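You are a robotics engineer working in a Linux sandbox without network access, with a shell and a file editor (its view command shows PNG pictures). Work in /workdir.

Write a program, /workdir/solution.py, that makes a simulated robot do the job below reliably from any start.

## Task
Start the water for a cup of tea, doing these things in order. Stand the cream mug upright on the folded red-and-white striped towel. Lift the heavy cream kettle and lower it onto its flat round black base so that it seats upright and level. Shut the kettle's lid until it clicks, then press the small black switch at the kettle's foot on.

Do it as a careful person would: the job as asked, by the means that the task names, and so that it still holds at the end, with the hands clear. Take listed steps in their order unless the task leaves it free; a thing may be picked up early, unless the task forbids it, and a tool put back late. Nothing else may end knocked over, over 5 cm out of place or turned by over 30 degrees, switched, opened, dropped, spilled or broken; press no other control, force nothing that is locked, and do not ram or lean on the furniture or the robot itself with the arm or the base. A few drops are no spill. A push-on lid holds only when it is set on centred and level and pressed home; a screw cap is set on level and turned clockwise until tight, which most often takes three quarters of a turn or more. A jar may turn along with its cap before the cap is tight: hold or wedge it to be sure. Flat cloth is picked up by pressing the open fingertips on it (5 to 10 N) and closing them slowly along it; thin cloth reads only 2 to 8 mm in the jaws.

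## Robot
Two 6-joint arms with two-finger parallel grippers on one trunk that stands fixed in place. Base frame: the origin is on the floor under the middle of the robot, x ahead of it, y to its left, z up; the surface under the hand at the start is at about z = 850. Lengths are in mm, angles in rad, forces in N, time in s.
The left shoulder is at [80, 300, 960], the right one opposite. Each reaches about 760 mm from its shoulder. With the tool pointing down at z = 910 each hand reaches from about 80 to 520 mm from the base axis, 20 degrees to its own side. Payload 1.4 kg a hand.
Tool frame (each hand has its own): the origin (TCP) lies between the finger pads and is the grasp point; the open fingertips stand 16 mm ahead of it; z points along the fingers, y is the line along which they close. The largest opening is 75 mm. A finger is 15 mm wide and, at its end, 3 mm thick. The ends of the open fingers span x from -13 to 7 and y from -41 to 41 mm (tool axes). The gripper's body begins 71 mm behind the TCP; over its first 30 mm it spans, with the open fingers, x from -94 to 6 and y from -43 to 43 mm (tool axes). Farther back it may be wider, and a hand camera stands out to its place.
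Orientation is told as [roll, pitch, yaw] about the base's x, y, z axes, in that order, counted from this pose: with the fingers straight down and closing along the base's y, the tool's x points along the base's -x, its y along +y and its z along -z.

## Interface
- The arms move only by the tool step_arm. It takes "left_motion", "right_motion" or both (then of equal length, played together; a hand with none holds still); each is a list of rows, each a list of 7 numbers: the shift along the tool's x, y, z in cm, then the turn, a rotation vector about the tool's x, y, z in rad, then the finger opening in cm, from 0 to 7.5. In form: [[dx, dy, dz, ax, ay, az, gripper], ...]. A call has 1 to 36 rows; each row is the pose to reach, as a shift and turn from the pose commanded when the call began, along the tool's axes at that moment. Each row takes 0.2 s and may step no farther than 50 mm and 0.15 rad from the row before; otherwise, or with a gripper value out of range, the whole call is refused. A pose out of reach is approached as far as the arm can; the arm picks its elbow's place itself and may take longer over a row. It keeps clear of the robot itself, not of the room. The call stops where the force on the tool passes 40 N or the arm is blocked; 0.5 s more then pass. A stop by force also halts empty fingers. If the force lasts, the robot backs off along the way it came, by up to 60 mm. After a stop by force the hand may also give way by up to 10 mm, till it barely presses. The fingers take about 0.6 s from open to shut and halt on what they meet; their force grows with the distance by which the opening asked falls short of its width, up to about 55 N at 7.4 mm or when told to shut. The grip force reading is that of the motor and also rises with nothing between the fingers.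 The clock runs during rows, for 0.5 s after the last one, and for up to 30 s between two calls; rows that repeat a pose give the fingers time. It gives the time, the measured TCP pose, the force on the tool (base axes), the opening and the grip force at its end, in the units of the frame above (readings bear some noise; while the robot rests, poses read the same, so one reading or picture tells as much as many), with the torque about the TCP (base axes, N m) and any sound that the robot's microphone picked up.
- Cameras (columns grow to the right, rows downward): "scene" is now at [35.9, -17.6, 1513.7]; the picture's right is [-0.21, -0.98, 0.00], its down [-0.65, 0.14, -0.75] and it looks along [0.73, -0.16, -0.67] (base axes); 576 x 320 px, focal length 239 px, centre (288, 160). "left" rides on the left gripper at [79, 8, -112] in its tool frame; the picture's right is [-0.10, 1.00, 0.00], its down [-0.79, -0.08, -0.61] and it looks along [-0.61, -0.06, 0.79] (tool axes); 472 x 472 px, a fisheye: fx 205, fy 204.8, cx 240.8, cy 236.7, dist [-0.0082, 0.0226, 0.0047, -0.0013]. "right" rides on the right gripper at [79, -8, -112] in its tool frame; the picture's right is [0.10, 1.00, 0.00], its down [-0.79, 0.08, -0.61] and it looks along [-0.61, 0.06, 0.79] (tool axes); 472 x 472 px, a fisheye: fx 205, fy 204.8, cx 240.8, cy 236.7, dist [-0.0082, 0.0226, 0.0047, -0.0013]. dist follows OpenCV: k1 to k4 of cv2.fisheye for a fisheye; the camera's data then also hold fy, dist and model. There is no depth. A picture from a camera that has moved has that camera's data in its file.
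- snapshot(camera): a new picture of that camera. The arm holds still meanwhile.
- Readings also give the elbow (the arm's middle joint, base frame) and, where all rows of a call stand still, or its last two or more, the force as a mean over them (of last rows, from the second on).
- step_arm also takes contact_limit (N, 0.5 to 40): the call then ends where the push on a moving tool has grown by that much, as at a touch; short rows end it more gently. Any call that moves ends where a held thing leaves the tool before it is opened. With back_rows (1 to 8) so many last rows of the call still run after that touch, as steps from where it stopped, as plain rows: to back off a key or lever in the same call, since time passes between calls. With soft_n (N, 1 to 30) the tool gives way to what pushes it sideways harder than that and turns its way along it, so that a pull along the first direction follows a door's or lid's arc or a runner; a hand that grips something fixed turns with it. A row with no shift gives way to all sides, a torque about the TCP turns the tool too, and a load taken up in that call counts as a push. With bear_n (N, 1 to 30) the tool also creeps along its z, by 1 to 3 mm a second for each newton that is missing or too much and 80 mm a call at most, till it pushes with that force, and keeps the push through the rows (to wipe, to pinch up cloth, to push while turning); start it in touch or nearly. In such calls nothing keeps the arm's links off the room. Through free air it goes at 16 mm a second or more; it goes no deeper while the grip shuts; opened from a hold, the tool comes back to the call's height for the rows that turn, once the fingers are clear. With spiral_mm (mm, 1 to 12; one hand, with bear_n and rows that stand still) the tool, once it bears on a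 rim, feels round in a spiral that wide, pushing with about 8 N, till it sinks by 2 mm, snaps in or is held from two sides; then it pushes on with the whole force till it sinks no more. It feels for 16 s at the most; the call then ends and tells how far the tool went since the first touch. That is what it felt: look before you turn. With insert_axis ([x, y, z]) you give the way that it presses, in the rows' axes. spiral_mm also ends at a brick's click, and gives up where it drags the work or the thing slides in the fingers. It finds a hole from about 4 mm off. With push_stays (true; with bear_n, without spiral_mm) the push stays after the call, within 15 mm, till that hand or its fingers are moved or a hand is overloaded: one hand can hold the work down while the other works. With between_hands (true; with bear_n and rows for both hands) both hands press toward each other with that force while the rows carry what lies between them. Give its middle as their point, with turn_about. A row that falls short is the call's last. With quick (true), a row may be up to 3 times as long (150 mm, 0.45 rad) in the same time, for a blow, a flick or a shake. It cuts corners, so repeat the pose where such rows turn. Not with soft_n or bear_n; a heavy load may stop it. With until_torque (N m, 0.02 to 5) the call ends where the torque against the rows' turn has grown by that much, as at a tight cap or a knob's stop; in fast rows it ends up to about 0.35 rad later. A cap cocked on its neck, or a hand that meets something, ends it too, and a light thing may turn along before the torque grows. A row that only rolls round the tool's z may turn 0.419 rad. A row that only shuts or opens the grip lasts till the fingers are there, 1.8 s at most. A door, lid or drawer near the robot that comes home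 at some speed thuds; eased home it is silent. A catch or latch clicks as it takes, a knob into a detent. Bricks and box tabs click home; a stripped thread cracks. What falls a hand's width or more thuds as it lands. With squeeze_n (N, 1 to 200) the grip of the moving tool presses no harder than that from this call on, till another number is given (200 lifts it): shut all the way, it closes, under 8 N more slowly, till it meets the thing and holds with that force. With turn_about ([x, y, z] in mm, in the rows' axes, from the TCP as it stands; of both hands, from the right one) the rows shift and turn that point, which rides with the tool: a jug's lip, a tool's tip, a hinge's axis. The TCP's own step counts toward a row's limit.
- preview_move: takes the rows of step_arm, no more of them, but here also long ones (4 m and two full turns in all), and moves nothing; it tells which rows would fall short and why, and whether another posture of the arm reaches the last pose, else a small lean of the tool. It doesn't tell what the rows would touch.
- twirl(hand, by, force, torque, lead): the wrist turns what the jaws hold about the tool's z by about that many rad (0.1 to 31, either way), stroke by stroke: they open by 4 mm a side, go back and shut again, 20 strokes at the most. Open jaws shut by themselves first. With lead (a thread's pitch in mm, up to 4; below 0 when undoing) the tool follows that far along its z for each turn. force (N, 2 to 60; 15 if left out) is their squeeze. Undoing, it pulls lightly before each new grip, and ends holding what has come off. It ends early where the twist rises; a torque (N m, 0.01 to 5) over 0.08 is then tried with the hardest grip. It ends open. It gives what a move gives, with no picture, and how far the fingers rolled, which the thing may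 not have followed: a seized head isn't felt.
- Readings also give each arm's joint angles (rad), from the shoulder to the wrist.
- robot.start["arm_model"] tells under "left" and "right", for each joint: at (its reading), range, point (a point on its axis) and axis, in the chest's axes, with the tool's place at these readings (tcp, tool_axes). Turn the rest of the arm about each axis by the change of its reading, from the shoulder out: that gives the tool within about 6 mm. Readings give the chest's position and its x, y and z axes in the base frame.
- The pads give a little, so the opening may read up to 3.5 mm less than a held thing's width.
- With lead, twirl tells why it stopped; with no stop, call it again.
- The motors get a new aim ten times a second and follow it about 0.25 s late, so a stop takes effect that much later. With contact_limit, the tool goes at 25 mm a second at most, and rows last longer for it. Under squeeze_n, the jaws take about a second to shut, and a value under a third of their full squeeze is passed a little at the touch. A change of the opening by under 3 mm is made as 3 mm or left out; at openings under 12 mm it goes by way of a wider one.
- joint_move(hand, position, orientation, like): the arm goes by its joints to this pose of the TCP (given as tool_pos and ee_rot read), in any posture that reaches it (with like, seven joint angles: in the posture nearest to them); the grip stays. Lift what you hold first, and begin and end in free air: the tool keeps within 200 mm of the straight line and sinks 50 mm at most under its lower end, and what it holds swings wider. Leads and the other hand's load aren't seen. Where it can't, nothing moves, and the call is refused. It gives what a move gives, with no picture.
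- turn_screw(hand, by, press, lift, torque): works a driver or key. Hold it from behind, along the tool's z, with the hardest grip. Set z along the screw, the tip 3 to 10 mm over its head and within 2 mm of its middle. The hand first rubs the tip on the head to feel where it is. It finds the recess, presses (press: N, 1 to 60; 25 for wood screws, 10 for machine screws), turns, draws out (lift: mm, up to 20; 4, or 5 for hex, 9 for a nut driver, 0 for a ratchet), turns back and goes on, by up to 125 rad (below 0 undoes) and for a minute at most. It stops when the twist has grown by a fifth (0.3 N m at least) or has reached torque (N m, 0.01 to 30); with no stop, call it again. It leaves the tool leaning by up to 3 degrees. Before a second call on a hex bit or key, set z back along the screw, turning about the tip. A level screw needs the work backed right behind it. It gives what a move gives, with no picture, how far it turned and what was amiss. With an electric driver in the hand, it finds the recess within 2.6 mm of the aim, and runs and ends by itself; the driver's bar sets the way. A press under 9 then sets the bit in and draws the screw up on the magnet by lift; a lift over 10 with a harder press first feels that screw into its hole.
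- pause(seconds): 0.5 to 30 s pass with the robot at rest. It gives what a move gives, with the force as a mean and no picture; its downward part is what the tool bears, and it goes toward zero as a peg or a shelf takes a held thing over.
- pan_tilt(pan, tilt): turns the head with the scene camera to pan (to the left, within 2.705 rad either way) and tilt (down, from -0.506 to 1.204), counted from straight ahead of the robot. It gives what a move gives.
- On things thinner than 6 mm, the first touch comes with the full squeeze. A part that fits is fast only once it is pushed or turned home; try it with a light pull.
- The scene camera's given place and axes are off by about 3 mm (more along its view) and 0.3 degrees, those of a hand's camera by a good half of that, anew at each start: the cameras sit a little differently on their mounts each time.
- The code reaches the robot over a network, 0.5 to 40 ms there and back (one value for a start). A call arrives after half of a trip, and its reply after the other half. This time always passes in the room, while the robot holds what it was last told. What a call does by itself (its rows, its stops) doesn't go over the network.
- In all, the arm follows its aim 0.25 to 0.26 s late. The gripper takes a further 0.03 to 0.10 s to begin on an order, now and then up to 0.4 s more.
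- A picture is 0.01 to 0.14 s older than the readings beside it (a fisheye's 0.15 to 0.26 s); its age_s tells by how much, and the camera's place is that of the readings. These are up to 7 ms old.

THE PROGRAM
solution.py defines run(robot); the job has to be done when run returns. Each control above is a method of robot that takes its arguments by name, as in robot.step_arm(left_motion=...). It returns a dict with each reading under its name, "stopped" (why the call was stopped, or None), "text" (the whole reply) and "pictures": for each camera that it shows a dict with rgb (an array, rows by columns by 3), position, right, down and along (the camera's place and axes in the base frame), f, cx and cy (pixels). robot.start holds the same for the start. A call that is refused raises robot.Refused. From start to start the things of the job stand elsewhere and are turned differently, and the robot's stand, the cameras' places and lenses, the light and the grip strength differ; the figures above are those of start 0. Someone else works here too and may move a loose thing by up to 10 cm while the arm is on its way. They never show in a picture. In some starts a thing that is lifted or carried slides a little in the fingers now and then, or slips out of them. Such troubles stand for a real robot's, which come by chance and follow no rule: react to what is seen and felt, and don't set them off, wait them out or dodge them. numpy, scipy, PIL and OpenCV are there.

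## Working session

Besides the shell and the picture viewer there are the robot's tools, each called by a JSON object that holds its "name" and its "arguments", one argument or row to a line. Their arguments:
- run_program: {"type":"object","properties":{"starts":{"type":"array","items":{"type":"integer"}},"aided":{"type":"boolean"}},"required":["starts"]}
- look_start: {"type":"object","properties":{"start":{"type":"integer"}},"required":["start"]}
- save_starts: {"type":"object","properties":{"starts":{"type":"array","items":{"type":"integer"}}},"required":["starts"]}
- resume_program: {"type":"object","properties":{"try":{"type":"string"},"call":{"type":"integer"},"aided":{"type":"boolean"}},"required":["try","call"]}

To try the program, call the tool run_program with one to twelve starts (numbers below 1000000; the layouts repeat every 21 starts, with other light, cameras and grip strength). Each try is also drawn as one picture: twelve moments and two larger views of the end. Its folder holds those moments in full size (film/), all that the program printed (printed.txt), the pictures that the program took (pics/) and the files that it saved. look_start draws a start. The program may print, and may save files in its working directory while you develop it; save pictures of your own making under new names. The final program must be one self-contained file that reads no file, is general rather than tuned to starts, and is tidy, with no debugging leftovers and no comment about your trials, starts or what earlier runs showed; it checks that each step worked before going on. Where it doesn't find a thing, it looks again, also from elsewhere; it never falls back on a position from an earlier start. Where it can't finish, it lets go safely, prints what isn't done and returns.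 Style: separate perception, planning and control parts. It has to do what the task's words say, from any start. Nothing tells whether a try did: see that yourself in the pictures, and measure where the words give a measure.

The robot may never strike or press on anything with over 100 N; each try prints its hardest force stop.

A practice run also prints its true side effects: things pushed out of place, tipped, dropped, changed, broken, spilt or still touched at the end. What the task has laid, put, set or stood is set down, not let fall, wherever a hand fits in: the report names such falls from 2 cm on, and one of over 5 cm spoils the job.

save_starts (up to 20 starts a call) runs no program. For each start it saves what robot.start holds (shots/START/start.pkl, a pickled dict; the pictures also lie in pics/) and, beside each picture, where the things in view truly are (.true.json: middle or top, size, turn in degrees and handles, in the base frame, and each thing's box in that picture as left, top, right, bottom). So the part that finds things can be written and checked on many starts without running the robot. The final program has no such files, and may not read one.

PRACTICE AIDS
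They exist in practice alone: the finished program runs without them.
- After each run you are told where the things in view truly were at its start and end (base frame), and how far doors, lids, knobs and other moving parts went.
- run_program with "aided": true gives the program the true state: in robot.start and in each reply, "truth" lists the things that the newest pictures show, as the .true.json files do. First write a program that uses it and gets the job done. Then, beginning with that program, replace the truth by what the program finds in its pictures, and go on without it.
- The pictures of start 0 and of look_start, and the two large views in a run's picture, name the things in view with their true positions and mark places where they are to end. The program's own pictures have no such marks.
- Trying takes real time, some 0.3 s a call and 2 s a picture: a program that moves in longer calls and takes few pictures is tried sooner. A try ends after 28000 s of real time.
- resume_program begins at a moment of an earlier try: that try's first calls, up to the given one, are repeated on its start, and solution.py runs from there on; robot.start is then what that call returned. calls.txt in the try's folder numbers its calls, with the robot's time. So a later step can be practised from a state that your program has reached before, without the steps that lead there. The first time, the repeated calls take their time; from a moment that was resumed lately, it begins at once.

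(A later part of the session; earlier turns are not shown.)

```bash
cd /workdir && ls && wc -l src/* dev/spy.py && cat mk.sh && cat src/00_head* src/10_geometry* src/20_shapes*
```

```text
__pycache__
dev
mk.sh
pics
runs
shots
solution.py
src
start0
view
   20 src/00_head.py
  105 src/10_geometry.py
  279 src/20_shapes.py
  206 src/30_picture.py
  140 src/35_finding.py
   79 src/40_arm.py
  211 src/45_plans.py
  154 src/50_control.py
   86 src/55_view.py
  330 src/60_job.py
   66 dev/spy.py
 1676 total
#!/bin/sh
cd /workdir; if [ "$1" = final ]; then cat src/*.py > solution.py; else cat src/*.py dev/spy.py > solution.py; fi; python3 -m py_compile solution.py
"""Start the water for tea: mug on the towel, kettle on its base, lid shut, switch on.

Parts: geometry, shapes, perception, planning, control, and the job itself.
Lengths are in mm, angles in rad, poses are 4 x 4 matrices in the robot's base frame.
"""
import cv2
import numpy as np
from scipy.ndimage import map_coordinates
from scipy.spatial.transform import Rotation

COUNTER_Z = 850.0
DEG = np.pi / 180
X, Y, Z = np.eye(3)
FINGERS_DOWN = np.diag([-1.0, 1.0, -1.0])


class Trouble(Exception):
    """A step did not work out; the message says what was seen or felt."""


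# ======================================================================== geometry

def unit(v):
    return v / np.maximum(np.linalg.norm(v, axis=-1, keepdims=True), 1e-9)


def wrap(angle):
    return (angle + np.pi) % (2 * np.pi) - np.pi


def polar(radius, angle, z=0.0):
    return np.stack(np.broadcast_arrays(radius * np.cos(angle), radius * np.sin(angle), z), -1)


def bearing(v):
    return np.arctan2(v[..., 1], v[..., 0])


def turn(rotvec):
    return Rotation.from_rotvec(rotvec).as_matrix()


def rotvec(matrix):
    return Rotation.from_matrix(matrix).as_rotvec()


def make_pose(position=(0, 0, 0), rotation=np.eye(3)):
    pose = np.eye(4)
    pose[:3, :3], pose[:3, 3] = rotation, position
    return pose


def upright(x, y, z, yaw=0.0):
    return make_pose((x, y, z), turn(yaw * Z))


def aimed(position, heading, tilt, roll=0.0):
    """Tool pose with the fingers raised by tilt from straight down, toward heading."""
    return make_pose(position, turn(heading * Z) @ turn(-tilt * Y) @ FINGERS_DOWN @ turn(roll * Z))


def inverse(pose):
    return make_pose(-pose[:3, :3].T @ pose[:3, 3], pose[:3, :3].T)


def to_world(pose, points):
    return np.asarray(points, float) @ pose[:3, :3].T + pose[:3, 3]


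def to_local(pose, points):
    return (points - pose[:3, 3]) @ pose[:3, :3]


def shifted(pose, shift):
    return make_pose(pose[:3, 3] + shift, pose[:3, :3])


def displaced(pose, step, pivot=None):
    """The pose shifted by step[:3] and turned by step[3:] about the pivot (its origin if None)."""
    pivot = pose[:3, 3] if pivot is None else pivot
    spin = turn(step[3:])
    return make_pose(pivot + spin @ (pose[:3, 3] - pivot) + step[:3], spin @ pose[:3, :3])


def difference(start, end):
    """The step with which displaced() takes start to end."""
    return np.r_[end[:3, 3] - start[:3, 3], rotvec(end[:3, :3] @ start[:3, :3].T)]


def gap(start, end):
    """Distance and angle between two poses."""
    step = difference(start, end)
    return np.linalg.norm(step[:3]), np.linalg.norm(step[3:])


def between(start, end, stride, swing):
    """Poses along the straight way, at most stride and swing apart; the last one is end."""
    step = difference(start, end)
    count = max(1, int(np.ceil(max(np.linalg.norm(step[:3]) / stride, np.linalg.norm(step[3:]) / swing))))
    return [displaced(start, step * k / count) for k in range(1, count + 1)]


def yaw_of(pose):
    return bearing(pose[:3, 0])


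def lean_of(pose):
    return np.arccos(np.clip(pose[2, 2], -1, 1))


def distance_to_path(points, path):
    """Distance from each point to a polyline."""
    start, along = path[:-1], np.diff(path, axis=0)
    offset = points[..., None, :] - start
    share = np.clip((offset * along).sum(-1) / (along * along).sum(-1), 0, 1)
    return np.sqrt(((offset - share[..., None] * along) ** 2).sum(-1).min(-1))


def distance_to_drum(points, radius, bottom, top):
    """Signed distance to an upright cylinder round the z axis."""
    out = np.hypot(points[..., 0], points[..., 1]) - radius
    over = np.maximum(bottom - points[..., 2], points[..., 2] - top)
    return np.hypot(np.maximum(out, 0), np.maximum(over, 0)) + np.minimum(np.maximum(out, over), 0)


# ======================================================================== shapes
# A shape's origin is the middle of its underside; its x points to the handle.
# An outline is an array of rows: point, tangent, outward direction, and +1 or -1
# for an edge whose inner side is the brighter or the darker one.

BRIGHT, DARK = 1.0, -1.0


def edge_rows(points, tangents, outward, shade):
    points, tangents, outward = np.broadcast_arrays(points, tangents, outward)
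    return np.c_[points, tangents, outward, np.full(len(points), shade)]


def side_edges(profile, eye, count, shade):
    """The two flanks of a turned body whose profile lists (radius, height)."""
    z = np.linspace(profile[0, 1] + 2, profile[-1, 1] - 2, count)
    radius, below, above = (np.interp(z + dz, profile[:, 1], profile[:, 0]) for dz in (0, -2, 2))
    slope = (above - below) / 4
    half = np.arccos(np.clip((radius - slope * (z - eye[2])) / max(np.hypot(*eye[:2]), 1), -1, 1))
    return np.concatenate([edge_rows(polar(radius, a, z), polar(slope, a, 1.0), polar(1.0, a), shade)
                           for a in (bearing(eye) + half, bearing(eye) - half)])


def ring_edges(radius, z, eye, first, last, count, outward, shade):
    """Part of a level circle; the angles count from the side that faces the eye."""
    a = bearing(eye) + np.linspace(first, last, count)
    return edge_rows(polar(radius, a, z), polar(1.0, a + np.pi / 2), polar(outward[0], a, outward[1]), shade)


def tube_edges(path, radii, eye, shade):
    tangents = unit(np.gradient(path, axis=0))
    across = unit(np.cross(tangents, eye - path))
    offset = across * radii ** 2 / np.linalg.norm(across * radii, axis=1, keepdims=True)
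    return np.concatenate([edge_rows(path + s * offset, tangents, s * across, shade) for s in (1, -1)])


def line_edges(start, end, count, outward, shade):
    share = (np.arange(count)[:, None] + 0.5) / count
    return edge_rows(start + share * (end - start), unit(end - start), outward, shade)


def moved_edges(pose, rows):
    spin = pose[:3, :3].T
    return np.c_[to_world(pose, rows[:, :3]), rows[:, 3:6] @ spin, rows[:, 6:9] @ spin, rows[:, 9]]


def skin_of(profile):
    """Points all over a turned body."""
    return polar(profile[:, :1], np.arange(16) * np.pi / 8, profile[:, 1:]).reshape(-1, 3)


def in_handle_plane(points):
    return np.insert(np.array(points, float), 1, 0.0, axis=1)


class Mug:
    RADIUS, HEIGHT, SIZE, SHADE = 39.5, 95.0, 95.0, BRIGHT
    WEIGHT, MASS_CENTRE = 3.0, np.array([4.0, 0, 45])
    PROFILE = np.array([(38.0, 8), (38.7, 20), (39.5, 55), (40.0, 93)])
    HANDLE = in_handle_plane([(48, 80.5), (56, 80.5), (64, 76), (70, 67), (72.5, 56), (71.5, 44),
                              (66, 33), (58, 24), (49, 17.5)])

    def round_edges(self, eye):
        top = np.pi * (eye[2] > self.HEIGHT)
        return np.concatenate([side_edges(self.PROFILE, eye, 11, BRIGHT),
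                               ring_edges(37.6, 2.0, eye, -65 * DEG, 65 * DEG, 14, (1, -1), BRIGHT),
                               ring_edges(38.7, 94.5, eye, top - 68 * DEG, top + 68 * DEG, 14, (0.3, 1), BRIGHT)])

    def other_edges(self, eye):
        rows = tube_edges(self.HANDLE, np.array([4.5, 6.2, 4.5]), eye, BRIGHT)
        behind = rows[:, None, :3] + unit(rows[:, :3] - eye)[:, None] * np.arange(0, 90, 6)[:, None]
        return rows[self.body_distance(behind).min(1) > 2]

    def body_distance(self, points):
        return distance_to_drum(points, self.RADIUS - 1.5, 3, self.HEIGHT - 1.5)

    def distance(self, points):
        return np.minimum(self.body_distance(points), distance_to_path(points, self.HANDLE[::2]) - 5)

    def skin(self):
        return np.r_[skin_of(self.PROFILE), self.HANDLE + 5 * X]


class Base:
    RADIUS, HEIGHT, SIZE, SHADE = 88.5, 23.0, 95.0, DARK
    SEAT = 17.0

    def round_edges(self, eye):
        half = np.arccos(min(1.0, self.RADIUS / max(np.hypot(*eye[:2]), 1)))
        return np.concatenate([
            ring_edges(self.RADIUS, 0.0, eye, 0.1 - half, half - 0.1, 28, (1, -1), DARK),
            ring_edges(self.RADIUS, self.HEIGHT, eye, half + 0.1, 2 * np.pi - half - 0.1, 28, (1, 1), DARK),
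            side_edges(np.array([(self.RADIUS, 0), (self.RADIUS, self.HEIGHT)]), eye, 3, DARK)])

    def other_edges(self, eye):
        return np.zeros((0, 10))

    def distance(self, points):
        return distance_to_drum(points, self.RADIUS - 1, 1, self.HEIGHT - 1)


class Towel:
    RADIUS, HEIGHT, SIZE = 113.0, 17.0, 115.0
    SIDE, SEAT = 160.0, 17.0

    def distance(self, points):
        out = np.abs(points - self.HEIGHT / 2 * Z) - np.array([self.SIDE, self.SIDE, self.HEIGHT]) / 2
        return np.linalg.norm(np.maximum(out, 0), axis=-1) + np.minimum(out.max(-1), 0)


class Kettle:
    RADIUS, HEIGHT, SIZE, SHADE = 78.0, 196.0, 320.0, BRIGHT
    WEIGHT, MASS_CENTRE = 14.0, np.array([8.0, 0, 80])
    PROFILE = np.array([(78.2, 15), (77.9, 30), (73.8, 70), (68.5, 120), (63.7, 165), (60.4, 188)])
    HANDLE = in_handle_plane([
        (72, 177.3), (80, 178), (88, 178.6), (97, 178.6), (107, 175.5), (115, 169), (120, 160), (122.3, 149),
        (123, 139), (123.6, 129), (124.2, 119), (124.8, 109), (125.4, 99), (126, 89), (126.6, 78), (126.5, 66),
        (123, 55), (116, 47.5), (105, 43), (96, 40.3), (87, 37.6)])
    HANDLE_RADIUS = 11.0
    WINDOW_BEARING = -102 * DEG
    HINGE = np.array([62.0, 0, 199])
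    LID_OPEN, LID_RADIUS, LID_MIDDLE, LID_LENGTH = 82 * DEG, 57.6, 59.6, 103.0
    KNOB = np.array([-74.0, 0, 16])
    SWITCH_BEARING, SWITCH_TRAVEL = -60 * DEG, 14 * DEG
    PADDLE = np.array([42.0, 0, 0])

    def __init__(self, lid=LID_OPEN, switch=0.0):
        self.lid, self.switch = lid, switch

    def lid_frame(self):
        """Frame at the hinge in which the lid lies along -x, with its knob toward +z."""
        return make_pose(self.HINGE, turn(self.lid * Y))

    def switch_frame(self):
        """Frame at the switch's pivot in which its lever lies along +x."""
        return make_pose(polar(72.0, self.SWITCH_BEARING, 22.0), turn(self.SWITCH_BEARING * Z) @ turn(self.switch * Y))

    def radius_at(self, z):
        return np.interp(z, self.PROFILE[:, 1], self.PROFILE[:, 0])

    def round_edges(self, eye):
        parts = [side_edges(self.PROFILE, eye, 18, BRIGHT),
                 ring_edges(78.2, 15.0, eye, -62 * DEG, 62 * DEG, 22, (0, -1), BRIGHT),
                 ring_edges(77.2, 0.0, eye, -62 * DEG, 62 * DEG, 16, (1, -1), DARK)]
        if eye[2] > self.HEIGHT + 35:
            parts.append(ring_edges(56.5, self.HEIGHT, eye, -60 * DEG, 60 * DEG, 14, (1, 0), DARK))
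        return np.concatenate(parts)

    def other_edges(self, eye):
        return np.concatenate([tube_edges(self.HANDLE, np.array([11.2, 10.5, 11.2]), eye, DARK),
                               self.window_edges(eye), self.lid_edges(eye), self.switch_edges(eye)])

    def window_edges(self, eye):
        if unit(eye[:2] - polar(70.0, self.WINDOW_BEARING)[:2]) @ polar(1.0, self.WINDOW_BEARING)[:2] < 0.5:
            return np.zeros((0, 10))
        z = np.linspace(40, 138, 9)
        radius, parts = self.radius_at(z) + 1, []
        for side, end in ((1, 34.1), (-1, 143.9)):
            a = self.WINDOW_BEARING + side * 12.2 / radius
            parts.append(edge_rows(polar(radius, a, z), Z, polar(1.0, a + side * np.pi / 2), DARK))
            a = self.WINDOW_BEARING + np.array([-0.06, 0.06])
            parts.append(edge_rows(polar(self.radius_at(end) + 1, a, end), polar(1.0, a + np.pi / 2), -side * Z, DARK))
        return np.concatenate(parts)

    def lid_edges(self, eye):
        frame = self.lid_frame()
        view = unit(to_local(frame, eye) + self.LID_MIDDLE * X)
        if abs(view[2]) < 0.35 or self.lid < 20 * DEG:
            return np.zeros((0, 10))
        a = np.pi + DEG * np.r_[np.linspace(45, 140, 8), -np.linspace(45, 140, 8)]
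        outward = polar(1.0, a)
        points = self.LID_RADIUS * outward - self.LID_MIDDLE * X
        points[:, 2] = -0.7 - 1.3 * np.sign(view[2] * (outward @ view))
        front = -self.LID_LENGTH * X
        return moved_edges(frame, np.r_[edge_rows(points, polar(1.0, a + np.pi / 2), outward, DARK),
                                        line_edges(front - 25 * Y, front + 25 * Y, 5, -X, DARK)])

    def switch_edges(self, eye):
        frame = self.switch_frame()
        eye, parts = to_local(frame, eye), []
        for start, end, outward in (((30, 12.6), (51, 12.6), Y), ((30, -12.6), (51, -12.6), -Y),
                                    ((53.6, -10), (53.6, 10), X)):
            start, end = np.r_[start, 0.0], np.r_[end, 0.0]
            z = -3.7 if outward @ (eye - start) * eye[2] > 0 else 1.0
            parts.append(line_edges(start + z * Z, end + z * Z, 3, outward, DARK))
        return moved_edges(frame, np.concatenate(parts))

    def body_distance(self, points):
        return distance_to_drum(points, self.radius_at(points[..., 2]) - 1, 1, self.HEIGHT - 1)

    def handle_distance(self, points):
        return distance_to_path(points, self.HANDLE[[0, 3, 5, 7, 15, 17, 20]]) - self.HANDLE_RADIUS

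    def lid_distance(self, points):
        points = to_local(self.lid_frame(), points)
        disc = np.maximum(distance_to_drum(points + self.LID_MIDDLE * X, self.LID_RADIUS - 1, -1, 1),
                          -points[..., 0] - self.LID_LENGTH + 1)
        return np.minimum(disc, np.linalg.norm(points - self.KNOB, axis=-1) - 12)

    def knob_distance(self, points):
        return np.linalg.norm(to_local(self.lid_frame(), points) - self.KNOB, axis=-1) - 12

    def switch_distance(self, points):
        return distance_to_drum(to_local(self.switch_frame(), points) - self.PADDLE, 12.0, -3, 1)

    def distance(self, points):
        return np.minimum.reduce([self.body_distance(points), self.handle_distance(points),
                                  self.lid_distance(points), self.switch_distance(points)])

    def skin(self):
        return np.r_[skin_of(self.PROFILE[::2]), self.HANDLE[::3] + 11 * X, to_world(self.switch_frame(), [(54, 0, 0)])]


class Gripper:
    """The hand's solids in the tool frame; the opening is in mm."""
    TIP = np.array([7.0, 0, 16])  # the lowest edge of the shut fingers
    FINGER = np.array([(7, 0, 16), (-6, 0, 16), (7, 3, 16), (-6, 3, 16), (8, 0, -66), (8, 24, -58), (8, 24, -70),
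                       (-56, 0, -44), (-56, 16, -48), (-66, 24, -70), (-66, 0, -70)], float)
    BODY = np.array([(x, y, z) for x in (-96, 8) for y in (-44, 44) for z in (-60, -88)], float)
    MOTOR = np.concatenate([polar(31.0, np.arange(8) * np.pi / 4, z) - 44 * X for z in (-85.0, -200.0)])

    @classmethod
    def hulls(cls, opening):
        finger = cls.FINGER + Y * opening / 2
        return [finger, finger * (1, -1, 1), cls.BODY, cls.MOTOR]

    @classmethod
    def balls(cls, pose, opening):
        balls = np.r_[cls.finger_balls(opening), cls.body_balls()]
        return np.c_[to_world(pose, balls[:, :3]), balls[:, 3]]

    @staticmethod
    def finger_balls(opening):
        """Balls (centre, radius) that fill both fingers."""
        balls = [(x, opening / 2 + r, z, r) for z, r, xs in (
            (14, 2, (5, -4)), (4, 3, (4, -4, -13)), (-8, 4.5, (3, -10, -22)), (-21, 6, (2, -10, -22, -32)),
            (-36, 8, (0, -14, -28, -42)), (-56, 12, (-4, -22, -40, -58))) for x in xs]
        return np.r_[balls, np.array(balls) * (1, -1, 1, 1)]

    @staticmethod
    def body_balls():
        """Balls that fill the gripper's body, its motor and the camera on its stalk."""
        plate = [(x, y, -76, 15) for x in (-82, -57, -32, -7) for y in (-30, 0, 30)]
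        motor = [(-44, 0, z, 32) for z in (-105, -135, -165)]
        stalk = [(x, 0, -122, 10) for x in (0, 18, 36, 54)]
        return np.array(plate + motor + stalk + [(80, 0, -120, 22)], float)


class Thing:
    """A shape at a pose."""

    def __init__(self, name, shape, pose):
        self.name, self.shape, self.pose = name, shape, pose

    @property
    def position(self):
        return self.pose[:3, 3]

    def at(self, pose):
        return Thing(self.name, self.shape, pose)

    def outline(self, eye, round_only=False):
        eye = to_local(self.pose, eye)
        rows = self.shape.round_edges(eye)
        return moved_edges(self.pose, rows if round_only else np.r_[rows, self.shape.other_edges(eye)])

    def part(self, name):
        """The distance function of one part, such as "handle"."""
        return lambda points: getattr(self.shape, name + "_distance")(to_local(self.pose, points))

    def distance(self, points):
        """Signed distance of the points, exact only near the thing."""
        local = to_local(self.pose, points)
        result = distance_to_drum(local, min(self.shape.SIZE, 140.0), 0, self.shape.SIZE) + 1
        near = result < 60
        result[near] = self.shape.distance(local[near])
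        return result
```

```bash
cd /workdir && cat src/40_arm* src/45_plans*
```

```text
# ======================================================================== planning

class ArmModel:
    """Closed-form kinematics of one arm: base turn, three pitch joints, wrist yaw and wrist roll."""
    STIFFNESS = 1e3 * np.array([80.0, 80.0, 80.0, 10.0, 10.0, 10.0])  # N mm per rad
    LINK_RADIUS = 42.0

    def __init__(self, start, side):
        model = start["arm_model"][side]
        points = np.array(model["point"]) + start["chest position"]
        axes, at = np.array(model["axis"]), np.array(model["at"])
        tool = make_pose(np.add(model["tcp"], start["chest position"]), np.array(model["tool_axes"]).T)
        foot, shoulder, _, elbow, wrist, on_yaw_axis, on_roll_axis = points
        hub = on_roll_axis + axes[6] * ((on_yaw_axis - on_roll_axis) @ axes[6])
        self.foot = np.r_[foot[:2], shoulder[2]]
        self.offset, self.upper, self.fore, self.link = (
            np.linalg.norm(b - a) for a, b in ((self.foot, shoulder), (shoulder, elbow), (elbow, wrist), (wrist, hub)))
        self.hub = to_local(tool, hub) * (1, 0, 1)
        self.straight = at[3] - np.arccos(unit(elbow - shoulder) @ unit(wrist - elbow))
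        self.ranges = np.array(model["range"])[[0, 1, 3, 4, 5, 6]]
        self.ranges[4] -= np.pi / 2
        self.ranges[2, 0] = self.straight + 8 * DEG

    def joints(self, poses):
        """The joint angles for tool poses; out of reach, the elbow comes out straight."""
        poses = np.asarray(poses)
        hub = poses[..., :3, :3] @ self.hub + poses[..., :3, 3]
        ahead = unit((hub - self.foot) * (1, 1, 0))
        across = np.cross(Z, ahead)
        sideways = np.clip((poses[..., :3, 2] * across).sum(-1), -1, 1)
        link = unit(poses[..., :3, 2] - sideways[..., None] * across)
        span = hub - self.link * link - self.foot - self.offset * ahead
        bend = np.arccos(np.clip(((span ** 2).sum(-1) - self.upper ** 2 - self.fore ** 2)
                                 / (2 * self.upper * self.fore), -1, 1))
        lift = (np.arctan2((span * ahead).sum(-1), span[..., 2])
                - np.arctan2(self.fore * np.sin(bend), self.upper + self.fore * np.cos(bend)))
        pitch = wrap(np.arctan2((link * ahead).sum(-1), link[..., 2]) - lift - bend - self.straight)
        yaw_axis = np.cross(across, link)
        roll = np.arctan2((poses[..., :3, 1] * yaw_axis).sum(-1), (poses[..., :3, 0] * yaw_axis).sum(-1))
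        return np.stack([bearing(ahead), lift, bend + self.straight, pitch, np.arcsin(sideways), roll], -1)

    def chain(self, joints):
        """For joint angles: the tool pose, and a point on each joint's axis with that axis."""
        base, lift, bend, pitch, yaw, roll = np.moveaxis(np.asarray(joints), -1, 0)
        ahead, across = polar(1.0, base), polar(1.0, base + np.pi / 2)
        upper, fore, link = (polar(np.sin(a), base, np.cos(a))
                             for a in (lift, lift + bend - self.straight, lift + bend + pitch))
        shoulder = self.foot + self.offset * ahead
        elbow = shoulder + self.upper * upper
        wrist = elbow + self.fore * fore
        hub = wrist + self.link * link
        yaw_axis = np.cross(across, link)
        fingers = np.cos(yaw)[..., None] * link + np.sin(yaw)[..., None] * across
        closing = np.cos(roll)[..., None] * np.cross(fingers, yaw_axis) + np.sin(roll)[..., None] * yaw_axis
        pose = np.zeros(np.shape(base) + (4, 4))
        pose[..., :3, :3] = np.stack([np.cross(closing, fingers), closing, fingers], -1)
        pose[..., :3, 3] = hub - pose[..., :3, :3] @ self.hub
        pose[..., 3, 3] = 1
        points = np.stack([self.foot + 0 * ahead, shoulder, elbow, wrist, hub, hub], -2)
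        return pose, points, np.stack([Z + 0 * ahead, across, across, across, -yaw_axis, -fingers], -2)

    def spare_travel(self, joints):
        """How far the joint that is nearest to a limit can still go."""
        return np.minimum(joints - self.ranges[:, 0], self.ranges[:, 1] - joints).min(-1)

    def deflection(self, joints, force, point):
        """How far the soft joints must be led to exert a force at a point given in the tool frame."""
        pose, points, axes = self.chain(joints)
        point = (pose[..., :3, :3] @ point[..., None])[..., 0] + pose[..., :3, 3]
        return (np.cross(point[..., None, :] - points, force[..., None, :]) * axes).sum(-1) / self.STIFFNESS



    def link_balls(self, joints):
        """Balls (centre, radius) that fill the arm from the shoulder to the wrist."""
        points = self.chain(joints)[1]
        centres = np.concatenate([np.linspace(points[..., k, :], points[..., k + 1, :], count, axis=-2)
                                  for k, count in ((1, 7), (2, 7), (3, 3))], -2)
        return np.concatenate([centres, np.full(centres.shape[:-1] + (1,), self.LINK_RADIUS)], -1)
class Planner:
    """Chooses grips, carries, routes and presses for one arm. An obstacle is a distance function."""
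    SIDESTEPS = sorted(((a, b) for a in range(-200, 201, 40) for b in range(-200, 201, 40) if a * b >= 0),
                       key=lambda steps: np.hypot(*steps))

    def __init__(self, arm):
        self.arm = arm

    def heading_to(self, point):
        return bearing(point - self.arm.foot)

    def strain(self, poses, force=np.zeros(3), point=np.zeros(3)):
        """For each pose: about 1 in an easy posture, more near a joint's limit, infinite beyond it."""
        joints = self.arm.joints(poses)
        spare = np.minimum(self.arm.spare_travel(joints),
                           self.arm.spare_travel(joints + self.arm.deflection(joints, force, point)))
        return np.where(spare > 3 * DEG, (20 * DEG / np.maximum(spare, DEG)) ** 2 + (joints[..., 4] / 0.6) ** 2, np.inf)

    @staticmethod
    def room_of(poses, balls, obstacles):
        """For each pose: the least distance from balls in its frame to the obstacles."""
        centres = balls[:, :3] @ np.swapaxes(poses[..., :3, :3], -1, -2) + poses[..., None, :3, 3]
        return (np.min([distance(centres) for distance in obstacles], axis=0) - balls[:, 3]).min(-1)

    def room(self, poses, opening, obstacles, finger_obstacles=None):
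        """For each pose: the least room round the arm; that round the fingers, which need less, counts twice."""
        poses = np.asarray(poses)
        links = self.arm.link_balls(self.arm.joints(poses))
        finger_obstacles = obstacles if finger_obstacles is None else finger_obstacles
        return np.minimum.reduce([
            self.room_of(poses, Gripper.body_balls(), [*obstacles, over_counter]),
            2 * self.room_of(poses, Gripper.finger_balls(opening), [*finger_obstacles, over_counter]),
            np.min([distance(links[..., :3]) for distance in [*obstacles, over_counter]], axis=0).min(-1)
            - self.arm.LINK_RADIUS])

    def cost(self, paths, opening, obstacles, finger_obstacles=None):
        """For each path of a few poses: how awkward and tight its worst pose is; infinite if it can't be done."""
        costs = self.strain(paths).max(-1)
        within = np.isfinite(costs)
        if within.any():
            room = self.room(paths[within], opening, obstacles, finger_obstacles).min(-1)
            costs[within] += np.where(room > 6, (25 / np.maximum(room, 1)) ** 2, np.inf)
        return costs

    def route(self, start, end, opening, obstacles):
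        """Poses of a clear way for the empty hand, joint by joint and over the things if need be; or None."""
        need = np.minimum(30, self.room([start, end], opening, obstacles) - 4)
        best, best_shortfall = None, 12
        for first, last, back in ((0, 0, 0), (0, 70, 0), (70, 0, 0), (70, 70, 0), (0, 0, 90), (70, 70, 90),
                                  (150, 150, 0), (150, 150, 120), (250, 250, 120)):
            vias = [shifted(pose, up * Z - polar(back, self.heading_to(pose[:3, 3])))
                    for pose, up in ((start, first), (end, last))]
            corners = self.arm.joints([start, *vias, end])
            joints = np.concatenate([np.linspace(a, b, 2 + int(np.abs(b - a).max() / (3 * DEG)))[1:]
                                     for a, b in zip(corners, corners[1:])])
            poses = self.arm.chain(joints)[0]
            if self.arm.spare_travel(corners[1:]).min() < 0 and (first or last or back):
                continue
            shortfall = np.max(np.linspace(*need, len(poses)) - self.room(poses, opening, obstacles))
            if shortfall <= 0:
                return poses
            if shortfall < best_shortfall:
                best, best_shortfall = poses, shortfall
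        return best

    def grip_costs(self, thing, grips, poses, obstacles):
        """A table: the cost of taking hold or letting go with each grip, with the thing at each pose."""
        paths = np.array(poses)[:, None, None] @ np.array([grip.stations for grip in grips])
        loaded = self.strain(paths[:, :, -1] + make_pose(20 * Z) - np.eye(4), thing.shape.WEIGHT * Z,
                             np.array([to_local(grip.stations[-1], thing.shape.MASS_CENTRE) for grip in grips]))
        return self.cost(paths, grips[0].opening, obstacles) + loaded / 4 + [grip.cost for grip in grips]

    def carry(self, thing, goal, hold, tall, flat):
        """Tool poses that take the held thing round the tall things and low over the flat ones; or None."""
        share = np.linspace(0, 1, 25)
        way, swing = goal[:3, 3] - thing.position, wrap(yaw_of(goal) - yaw_of(thing.pose))
        skin = np.c_[thing.shape.skin(), np.zeros(len(thing.shape.skin()))]
        best, best_room = None, 8
        for first, second in self.SIDESTEPS:
            aside = np.polyval(np.polyfit([0, 1 / 3, 2 / 3, 1], [0, first, second, 0], 3), share)
            spots = thing.position + share[:, None] * way + aside[:, None] * unit(np.cross(Z, way))
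            spots[:, 2] = carrying_height(thing, spots, flat)
            poses = np.array([upright(*spot, yaw_of(thing.pose) + swing * s) for spot, s in zip(spots, share)])
            tools = poses @ inverse(hold)
            if self.arm.spare_travel(self.arm.joints(tools)).min() < 0:
                continue
            room = np.minimum(self.room(tools, 20.0, tall), self.room_of(poses, skin, tall))
            eased = np.where(room >= min(room[0], room[-1]) - 2, room + 22 * np.abs(2 * share - 1) ** 4, room).min()
            if eased >= 28:
                return tools
            if eased > best_room:
                best, best_room = tools, eased
        return best

    def lid_push(self, kettle, obstacles):
        """The shut fingers' way behind the open lid and along its arc: (cost, poses), or None."""
        angles = np.r_[Kettle.LID_OPEN, np.linspace(Kettle.LID_OPEN, 0, 8)]
        levers, offsets = np.r_[50, np.linspace(50, 74, 8)], np.r_[40, np.full(7, 6), 0]
        ways = [[to_world(kettle.pose @ Kettle(angle).lid_frame(), (-lever, side, offset))
                 for angle, lever, offset in zip(angles, levers, offsets)] for side in (30, -30)]
        paths, costs = [], []
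        for heading in self.heading_to(kettle.position) + np.arange(-45, 46, 15) * DEG:
            for tilt in (50, 60, 68, 76, 82):
                for roll in (0, 60, -60):
                    hand = aimed((0, 0, 0), heading, tilt * DEG, roll * DEG) @ make_pose(-Gripper.TIP)
                    for spots in ways:
                        path = [shifted(hand, spot) for spot in spots]
                        paths.append([shifted(path[0], -polar(90.0, heading)), *path, shifted(path[-1], 35 * Z)])
                        costs.append(((tilt - 62) / 16) ** 2 + (roll / 45) ** 2)
        paths, shut = np.array(paths), Thing("kettle", Kettle(lid=0.0), kettle.pose)
        costs = costs + self.cost(paths[:, :2], 0.0, [*obstacles, kettle.distance])
        costs += self.cost(paths[:, [3, 6, 9, 10]], 0.0, [*obstacles, shut.distance], [*obstacles, shut.part("knob")])
        return (costs.min(), paths[costs.argmin()]) if np.isfinite(costs.min()) else None

    def switch_press(self, kettle, obstacles):
        """The shut fingers' way down onto the switch, ending where it is on: (cost, poses), or None."""
        off, on = (to_world(kettle.pose @ Kettle(switch=a).switch_frame(), (40, 0, 1)) for a in (0, Kettle.SWITCH_TRAVEL))
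        paths, costs = [], []
        for heading in self.heading_to(off) + np.arange(-45, 46, 15) * DEG:
            for tilt in (35, 43, 50, 56, 62, 68):
                for roll in (0, 35, -35, 60, -60):
                    pose = aimed(off, heading, tilt * DEG, roll * DEG) @ make_pose(-Gripper.TIP)
                    paths.append([shifted(pose, 110 * Z - polar(60.0, heading)), shifted(pose, 35 * Z),
                                  shifted(pose, 12 * Z), shifted(pose, on - off)])
                    costs.append(((tilt - 45) / 15) ** 2 + (roll / 40) ** 2)
        paths = np.array(paths)
        costs = costs + self.cost(paths, 0.0, [*obstacles, kettle.distance], [kettle.part("body"), kettle.part("handle")])
        return (costs.min(), paths[costs.argmin()]) if np.isfinite(costs.min()) else None

    def rest_pose(self):
        """Beside the work, out of the head's view of it."""
        heading = np.sign(self.arm.foot[1]) * 45 * DEG
        return aimed(self.arm.foot * (1, 1, 0) + polar(300.0, heading, COUNTER_Z + 220), heading, 35 * DEG)

    def watch_pose(self, spots):
        """From its own side of these spots, the hand's camera looks across at them."""
        side = np.sign(self.arm.foot[1])
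        y = side * np.clip(max(side * spot[1] for spot in spots) + 330, 150, 520)
        position = np.array([360.0, y, COUNTER_Z + 230])
        ahead = self.heading_to(position)
        return aimed(position, ahead + np.clip(wrap(bearing(np.mean(spots, 0) - position) - ahead), -0.9, 0.9), 60 * DEG)


class Grip:
    """A way to hold a thing. Its stations are tool poses in the thing's frame: far off, near, and holding."""

    def __init__(self, stations, opening, widths, cost):
        self.stations, self.opening, self.widths, self.cost = np.array(stations), opening, widths, cost


def mug_grips():
    """Pinches of the rim away from the handle, one finger inside the mug, with the way in from above."""
    for at_rim in np.arange(60, 301, 15) * DEG:
        for heading in (at_rim + np.pi / 2, at_rim - np.pi / 2):
            for tilt, depth in ((25, 15), (35, 15), (45, 14), (52, 12), (58, 9)):
                spot = polar(35.0, at_rim, Mug.HEIGHT - depth) + polar(0.3 * (tilt - 30), heading)
                pose = aimed(spot, heading, tilt * DEG)
                yield Grip([shifted(pose, 120 * Z - polar(80.0, heading)),
                            shifted(pose, 50 * Z - polar(18.0, heading)), pose],
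                           36.0, (3, 20), ((tilt - 38) / 14) ** 2)


def kettle_grips():
    """Deep grips of the handle's upright bar, best from aside, with the level way in from behind."""
    for askew in np.arange(-75, 76, 15):
        heading = np.pi + askew * DEG
        for tilt, height in ((70, 114), (76, 116), (82, 120)):
            pose = aimed((124.6, 0, height), heading, tilt * DEG) @ make_pose((15, 0, 20))
            yield Grip([shifted(pose, 45 * Z - polar(170.0, heading)), shifted(pose, -polar(75.0, heading)), pose],
                       48.0, (14, 28), ((abs(askew) - 60) / 55) ** 2 + ((tilt - 76) / 12) ** 2)


def plan_move(planners, thing, goals, goal_costs, stopovers, obstacles):
    """Which hand takes the thing where with which grip: to a goal, or to a stopover for another grip; or None."""
    grips = list(mug_grips() if thing.name == "mug" else kettle_grips())

    def table(poses):
        return np.stack([planner.grip_costs(thing, grips, poses, obstacles) for planner in planners.values()], 1)

    picks, ends = table([thing.pose]), table(goals) + np.array(goal_costs)[:, None, None]
    targets, costs = list(goals), picks + ends
    if costs.min() > 9 and len(stopovers):
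        halts = table(stopovers)
        onward = (halts + ends.min(0)).min(axis=(1, 2), keepdims=True)
        way = np.linalg.norm(np.array(stopovers)[:, :3, 3] - thing.position, axis=1)[:, None, None]
        targets, costs = targets + list(stopovers), np.concatenate([costs, (picks + halts + onward) / 2 + 5 + way / 200])
    target, side, grip = np.unravel_index(costs.argmin(), costs.shape)
    return (list(planners)[side], grips[grip], targets[target]) if np.isfinite(costs.min()) else None


def stopovers_for(thing, others, is_bare):
    """Poses near the thing at which it could stand on the bare counter."""
    poses = []
    for shift in np.stack(np.meshgrid([-100, -50, 0], np.arange(-200, 201, 50), 0), -1).reshape(-1, 3):
        spot = np.r_[(thing.position + shift)[:2], COUNTER_Z]
        if is_bare(spot, thing.shape.RADIUS + 20):
            poses += [upright(*spot, yaw_of(thing.pose) + turned * DEG) for turned in (-60, -30, 0, 30, 60)]
    return [pose for pose in poses if min(t.distance(to_world(pose, thing.shape.skin())).min() for t in others) > 30]


def over_counter(points):
    return points[..., 2] - COUNTER_Z


def carrying_height(thing, spots, flat):
    """Just above whatever lies under these spots, so that a thing that slips has little way to fall."""
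    heights = [np.interp(np.linalg.norm((spots - t.position)[:, :2], axis=1) - t.shape.RADIUS - thing.shape.RADIUS,
                         (15, 70), (t.shape.HEIGHT + 15, 20)) for t in flat]
    return COUNTER_Z + np.max([np.full(len(spots), 20.0), *heights], axis=0)
```

```bash
cd /workdir && cat src/50_control* src/55_view*
```

```text
# ======================================================================== control

class Link:
    """The robot's calls, with the newest readings and the sounds heard since they were last asked for."""

    def __init__(self, robot):
        self.robot, self.readings, self.sounds = robot, dict(robot.start), []

    def call(self, name, **arguments):
        try:
            reply = getattr(self.robot, name)(**arguments)
        except self.robot.Refused as refusal:
            raise Trouble(f"the robot refused a call: {refusal}") from refusal
        self.readings.update(reply)
        self.sounds.append(str(reply.get("heard", "")))
        return reply

    def heard(self, sound):
        """Whether there was this sound since the last such question."""
        sounds, self.sounds = self.sounds, []
        return any(sound in text for text in sounds)

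    def snapshot(self, camera):
        return self.call("snapshot", camera=camera)["pictures"][camera]


class Hand:
    """Moves one soft arm: leads its joints by their friction and their load, and corrects for what the camera saw."""
    FRICTION = np.array([0.15, 0.7, 0.7, 0.6, 0.25, 0.25]) * DEG

    def __init__(self, link, side):
        self.link, self.side = link, side
        self.arm = ArmModel(link.readings, side)
        self.mount = inverse(self.read_pose) @ camera_pose(link.readings["pictures"][side])
        self.opening = self.width
        self.error = np.zeros(6)  # from the read pose to the true one, in axes that turn with the arm
        self.point = np.zeros(3)  # where the force acts, in the tool frame
        self.start_afresh()

    def start_afresh(self):
        """Take the arm as unloaded and as resting where it is told to."""
        self.command = self.read_pose
        self.aimed_joints = self.arm.joints(self.command)
        self.force, self.direction = np.zeros(3), np.zeros(6)
        self.bias, self.friction = np.zeros(6), self.FRICTION

    @property
    def width(self):
        return self.link.readings[f"{self.side}_width"]

    @property
    def read_pose(self):
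        spin = Rotation.from_euler("xyz", self.link.readings[f"{self.side}_ee_rot"]).as_matrix()
        return make_pose(self.link.readings[f"{self.side}_tool_pos"], spin @ FINGERS_DOWN)

    @property
    def pose(self):
        return self.with_error(self.read_pose, 1)

    @property
    def aim(self):
        return self.with_error(self.arm.chain(self.aimed_joints)[0], 1)

    def arm_axes(self, pose):
        return turn(bearing(pose[:3, 3] - self.arm.foot) * Z)

    def with_error(self, pose, sign):
        return displaced(pose, sign * (self.error.reshape(2, 3) @ self.arm_axes(pose).T).ravel())

    def is_truly_at(self, pose):
        self.error = (difference(self.read_pose, pose).reshape(2, 3) @ self.arm_axes(pose)).ravel()

    def balls(self):
        return np.r_[Gripper.balls(self.pose, self.width), self.arm.link_balls(self.arm.joints(self.read_pose))]

    def obstacle(self):
        balls = self.balls()
        return lambda points: (np.linalg.norm(points[..., None, :] - balls[::3, :3], axis=-1) - balls[::3, 3]).min(-1) - 15

    def follow(self, poses, stride=25.0, force=None):
        """Move through the poses, easing in and out, while the force that the hand exerts changes to the given one."""
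        force = self.force if force is None else force
        path = [self.aim]
        for pose in poses:
            path += between(path[-1], pose, 15, 0.06)
        lengths = [max(distance, 250 * angle) + 1e-3 for distance, angle in map(gap, path, path[1:])]
        joints = self.arm.joints([self.with_error(pose, -1) for pose in path])
        count = 2 + int(max(sum(lengths) / stride, np.linalg.norm(force - self.force)))
        while True:
            share = np.sin(np.linspace(0, np.pi / 2, count + 1)[1:]) ** 2
            aims = np.stack([np.interp(share * sum(lengths), np.cumsum([0, *lengths]), j) for j in joints.T], -1)
            commands, direction = self.commands_for(aims, self.force + share[:, None] * (force - self.force))
            if max(max(d / 46, a / 0.14) for d, a in map(gap, commands, commands[1:])) < 1 or count > 400:
                break
            count += 1 + count // 4
        self.aimed_joints, self.force, self.direction = aims[-1], force, direction
        self.send(between(self.command, commands[0], 46, 0.14) + list(commands[1:]))

    def commands_for(self, aims, forces):
        """The poses to command so that the joints come to these aims, and the way each joint last went."""
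        direction, last, leads = self.direction, self.arm.joints(self.read_pose), []
        for aim in aims:
            moving = np.abs(aim - last) > 0.08 * DEG
            direction, last = np.where(moving, np.sign(aim - last), direction), np.where(moving, aim, last)
            leads.append(direction * self.friction)
        joints = aims + leads + self.bias + self.arm.deflection(aims, forces, self.point)
        return self.arm.chain(np.clip(joints, self.arm.ranges[:, 0] + DEG, self.arm.ranges[:, 1] - DEG))[0], direction

    def send(self, commands):
        for first in range(0, len(commands), 36):
            steps = [inverse(self.command) @ pose for pose in commands[first:first + 36]]
            rows = [np.r_[step[:3, 3] / 10, rotvec(step[:3, :3]), self.opening / 10].tolist() for step in steps]
            reply = self.link.call("step_arm", **{f"{self.side}_motion": rows})
            self.command = self.command @ steps[-1]
            if reply["stopped"]:
                self.start_afresh()
                raise Trouble(f"the {self.side} arm was stopped: {reply['stopped']}")

    def learn(self):
        """From how far the free arm rests off its aim: learn its load's weight, its friction and its bias."""
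        miss = self.aimed_joints - self.arm.joints(self.read_pose)
        if self.force.any():
            sag = self.arm.deflection(self.aimed_joints, Z, self.point)
            extra = np.clip(0.8 * (sag @ miss) / (sag @ sag), -2, 2)
            self.force, miss = self.force + extra * Z, miss - extra * sag
        self.bias = np.clip(self.bias + 0.4 * miss, -1.5 * DEG, 1.5 * DEG)
        self.friction = np.clip(self.friction + 0.4 * miss * self.direction, 0.4 * self.FRICTION, 2 * self.FRICTION)

    def settle(self, pose, tolerance=3.0, stride=10.0):
        """Go to a pose in free air and keep correcting until the readings agree."""
        for _ in range(4):
            self.follow([pose], stride)
            distance, angle = gap(self.pose, pose)
            if max(distance, 130 * angle) < tolerance:
                return
            self.learn()

    def set_opening(self, opening):
        if opening != self.opening:
            self.opening = opening
            self.send([self.command] * 5)

    def press(self, pose, way, forces):
        """Push with the fingertips at this pose, harder step by step, until something clicks."""
        self.point, clicked = Gripper.TIP, False
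        for force in forces:
            self.follow([pose], 5.0, force * way)
            clicked = self.link.heard("click")
            if clicked or (self.pose[:3, 3] - pose[:3, 3]) @ way > 22:
                break
        self.follow([pose], 5.0, np.zeros(3))
        return clicked


class View:
    """What the cameras have shown of the things, kept up to date."""
    HEAD_TILT = 0.75

    def __init__(self, link, hands):
        self.link, self.hands, self.things = link, hands, {}
        self.overview = None  # the head's picture of the last survey

    def __getitem__(self, name):
        return self.things[name]

    def others(self, *names):
        return [thing for name, thing in self.things.items() if name not in names]

    def outlined(self, *left_out):
        return self.others("towel", *left_out)

    def head_picture(self):
        data = self.link.snapshot("scene")
        picture = Picture(data, camera_pose(data), spread_of(0, 0, 0, 0))
        for hand in self.hands.values():
            picture.cover_balls(hand.balls() + (0, 0, 0, 8))
        return picture

    def hand_picture(self, hand, spread):
        data = self.link.snapshot(hand.side)
        picture = Picture(data, hand.pose @ hand.mount, spread, hand.pose[:3, 3])
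        for hull in Gripper.hulls(hand.width):
            picture.cover(to_world(hand.pose, hull), 4)
        for other in self.hands.values():
            if other is not hand:
                picture.cover_balls(other.balls() + (0, 0, 0, 12))
        return picture

    def survey(self, picture):
        """Keep the things that the picture shows in their place or hides, and search it for the rest."""
        for name in SHAPES:
            if name in self.things and is_shown(picture, self[name], self.outlined(name), 0.7) is False:
                del self.things[name]
        for name in ("base", "towel", "kettle", "mug"):
            if name == "towel":
                found = find_towel([picture], self.outlined(), self.things.get(name))
            else:
                found = None if name in self.things else find_thing(picture, name, self.others(name))
            if found:
                self.things[name] = found

    def align(self, hand, target=None, spread=spread_of(8, 11, 2.5, 2.5)):
        """Tell the hand where it truly is, from how its camera shows the standing things; None if that fails."""
        picture, known = self.hand_picture(hand, spread), self.outlined()
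        things = [thing.at(thing.pose) for thing in known]
        priors = [mover.pose for mover in (*things, picture)]
        search_camera(picture, things)
        contours = contours_of(picture, things)
        shown = [k for k, contour in enumerate(contours) if len(contour) >= 12 and contour.support() > 0.35]
        fitted, hiders = [things[k] for k in shown], [t for k, t in enumerate(things) if k not in shown]
        if not fitted:
            return None
        spreads = [spread_of(2.5, 0, 0, 5) if t.name == target else spread_of(2, 0, 0, 2) for t in fitted]
        refine([picture], fitted, spreads, hiders, priors=[*(priors[k] for k in shown), priors[-1]])
        for thing in things:
            if thing.name == target:
                if not is_shown(picture, thing, [t for t in things if t is not thing], 0.55):
                    return None
                self[target].pose = thing.pose
        hand.is_truly_at(picture.pose @ inverse(hand.mount))
        return picture

    def find_in_hand(self, hand, thing, spread):
        """Fit the held thing to the hand's own picture."""
        picture, prior = self.hand_picture(hand, spread_of(0, 0, 0, 0)), thing.pose
        search_thing([picture], thing, spread, 5.0)
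        refine([picture], [thing], [spread], priors=[prior, picture.pose])
        return is_shown(picture, thing, least=0.5)

    def track(self, name, watcher):
        """Fit the kettle and its base to the head's picture and that of the watching hand; tell which are there."""
        pictures = [self.head_picture(), self.hand_picture(watcher, spread_of(1.5, 1.5, 0.25, 0.25))]
        thing, base, mug = self[name], self["base"], self["mug"]
        priors, spread = [mover.pose for mover in (thing, base, *pictures)], spread_of(9, 9, 2.5, 3)
        search_thing(pictures, thing, spread, 4.0, [base, mug])
        refine(pictures, [thing, base], [spread, spread_of(1.5, 0, 0, 0)], [mug], (3, 2, 2), priors)
        verdicts = [[is_shown(picture, t, self.outlined(t.name), 0.55) for picture in pictures] for t in (thing, base)]
        return pictures[0], any(verdicts[0]) and False not in verdicts[0], verdicts[1][0] is not False
```

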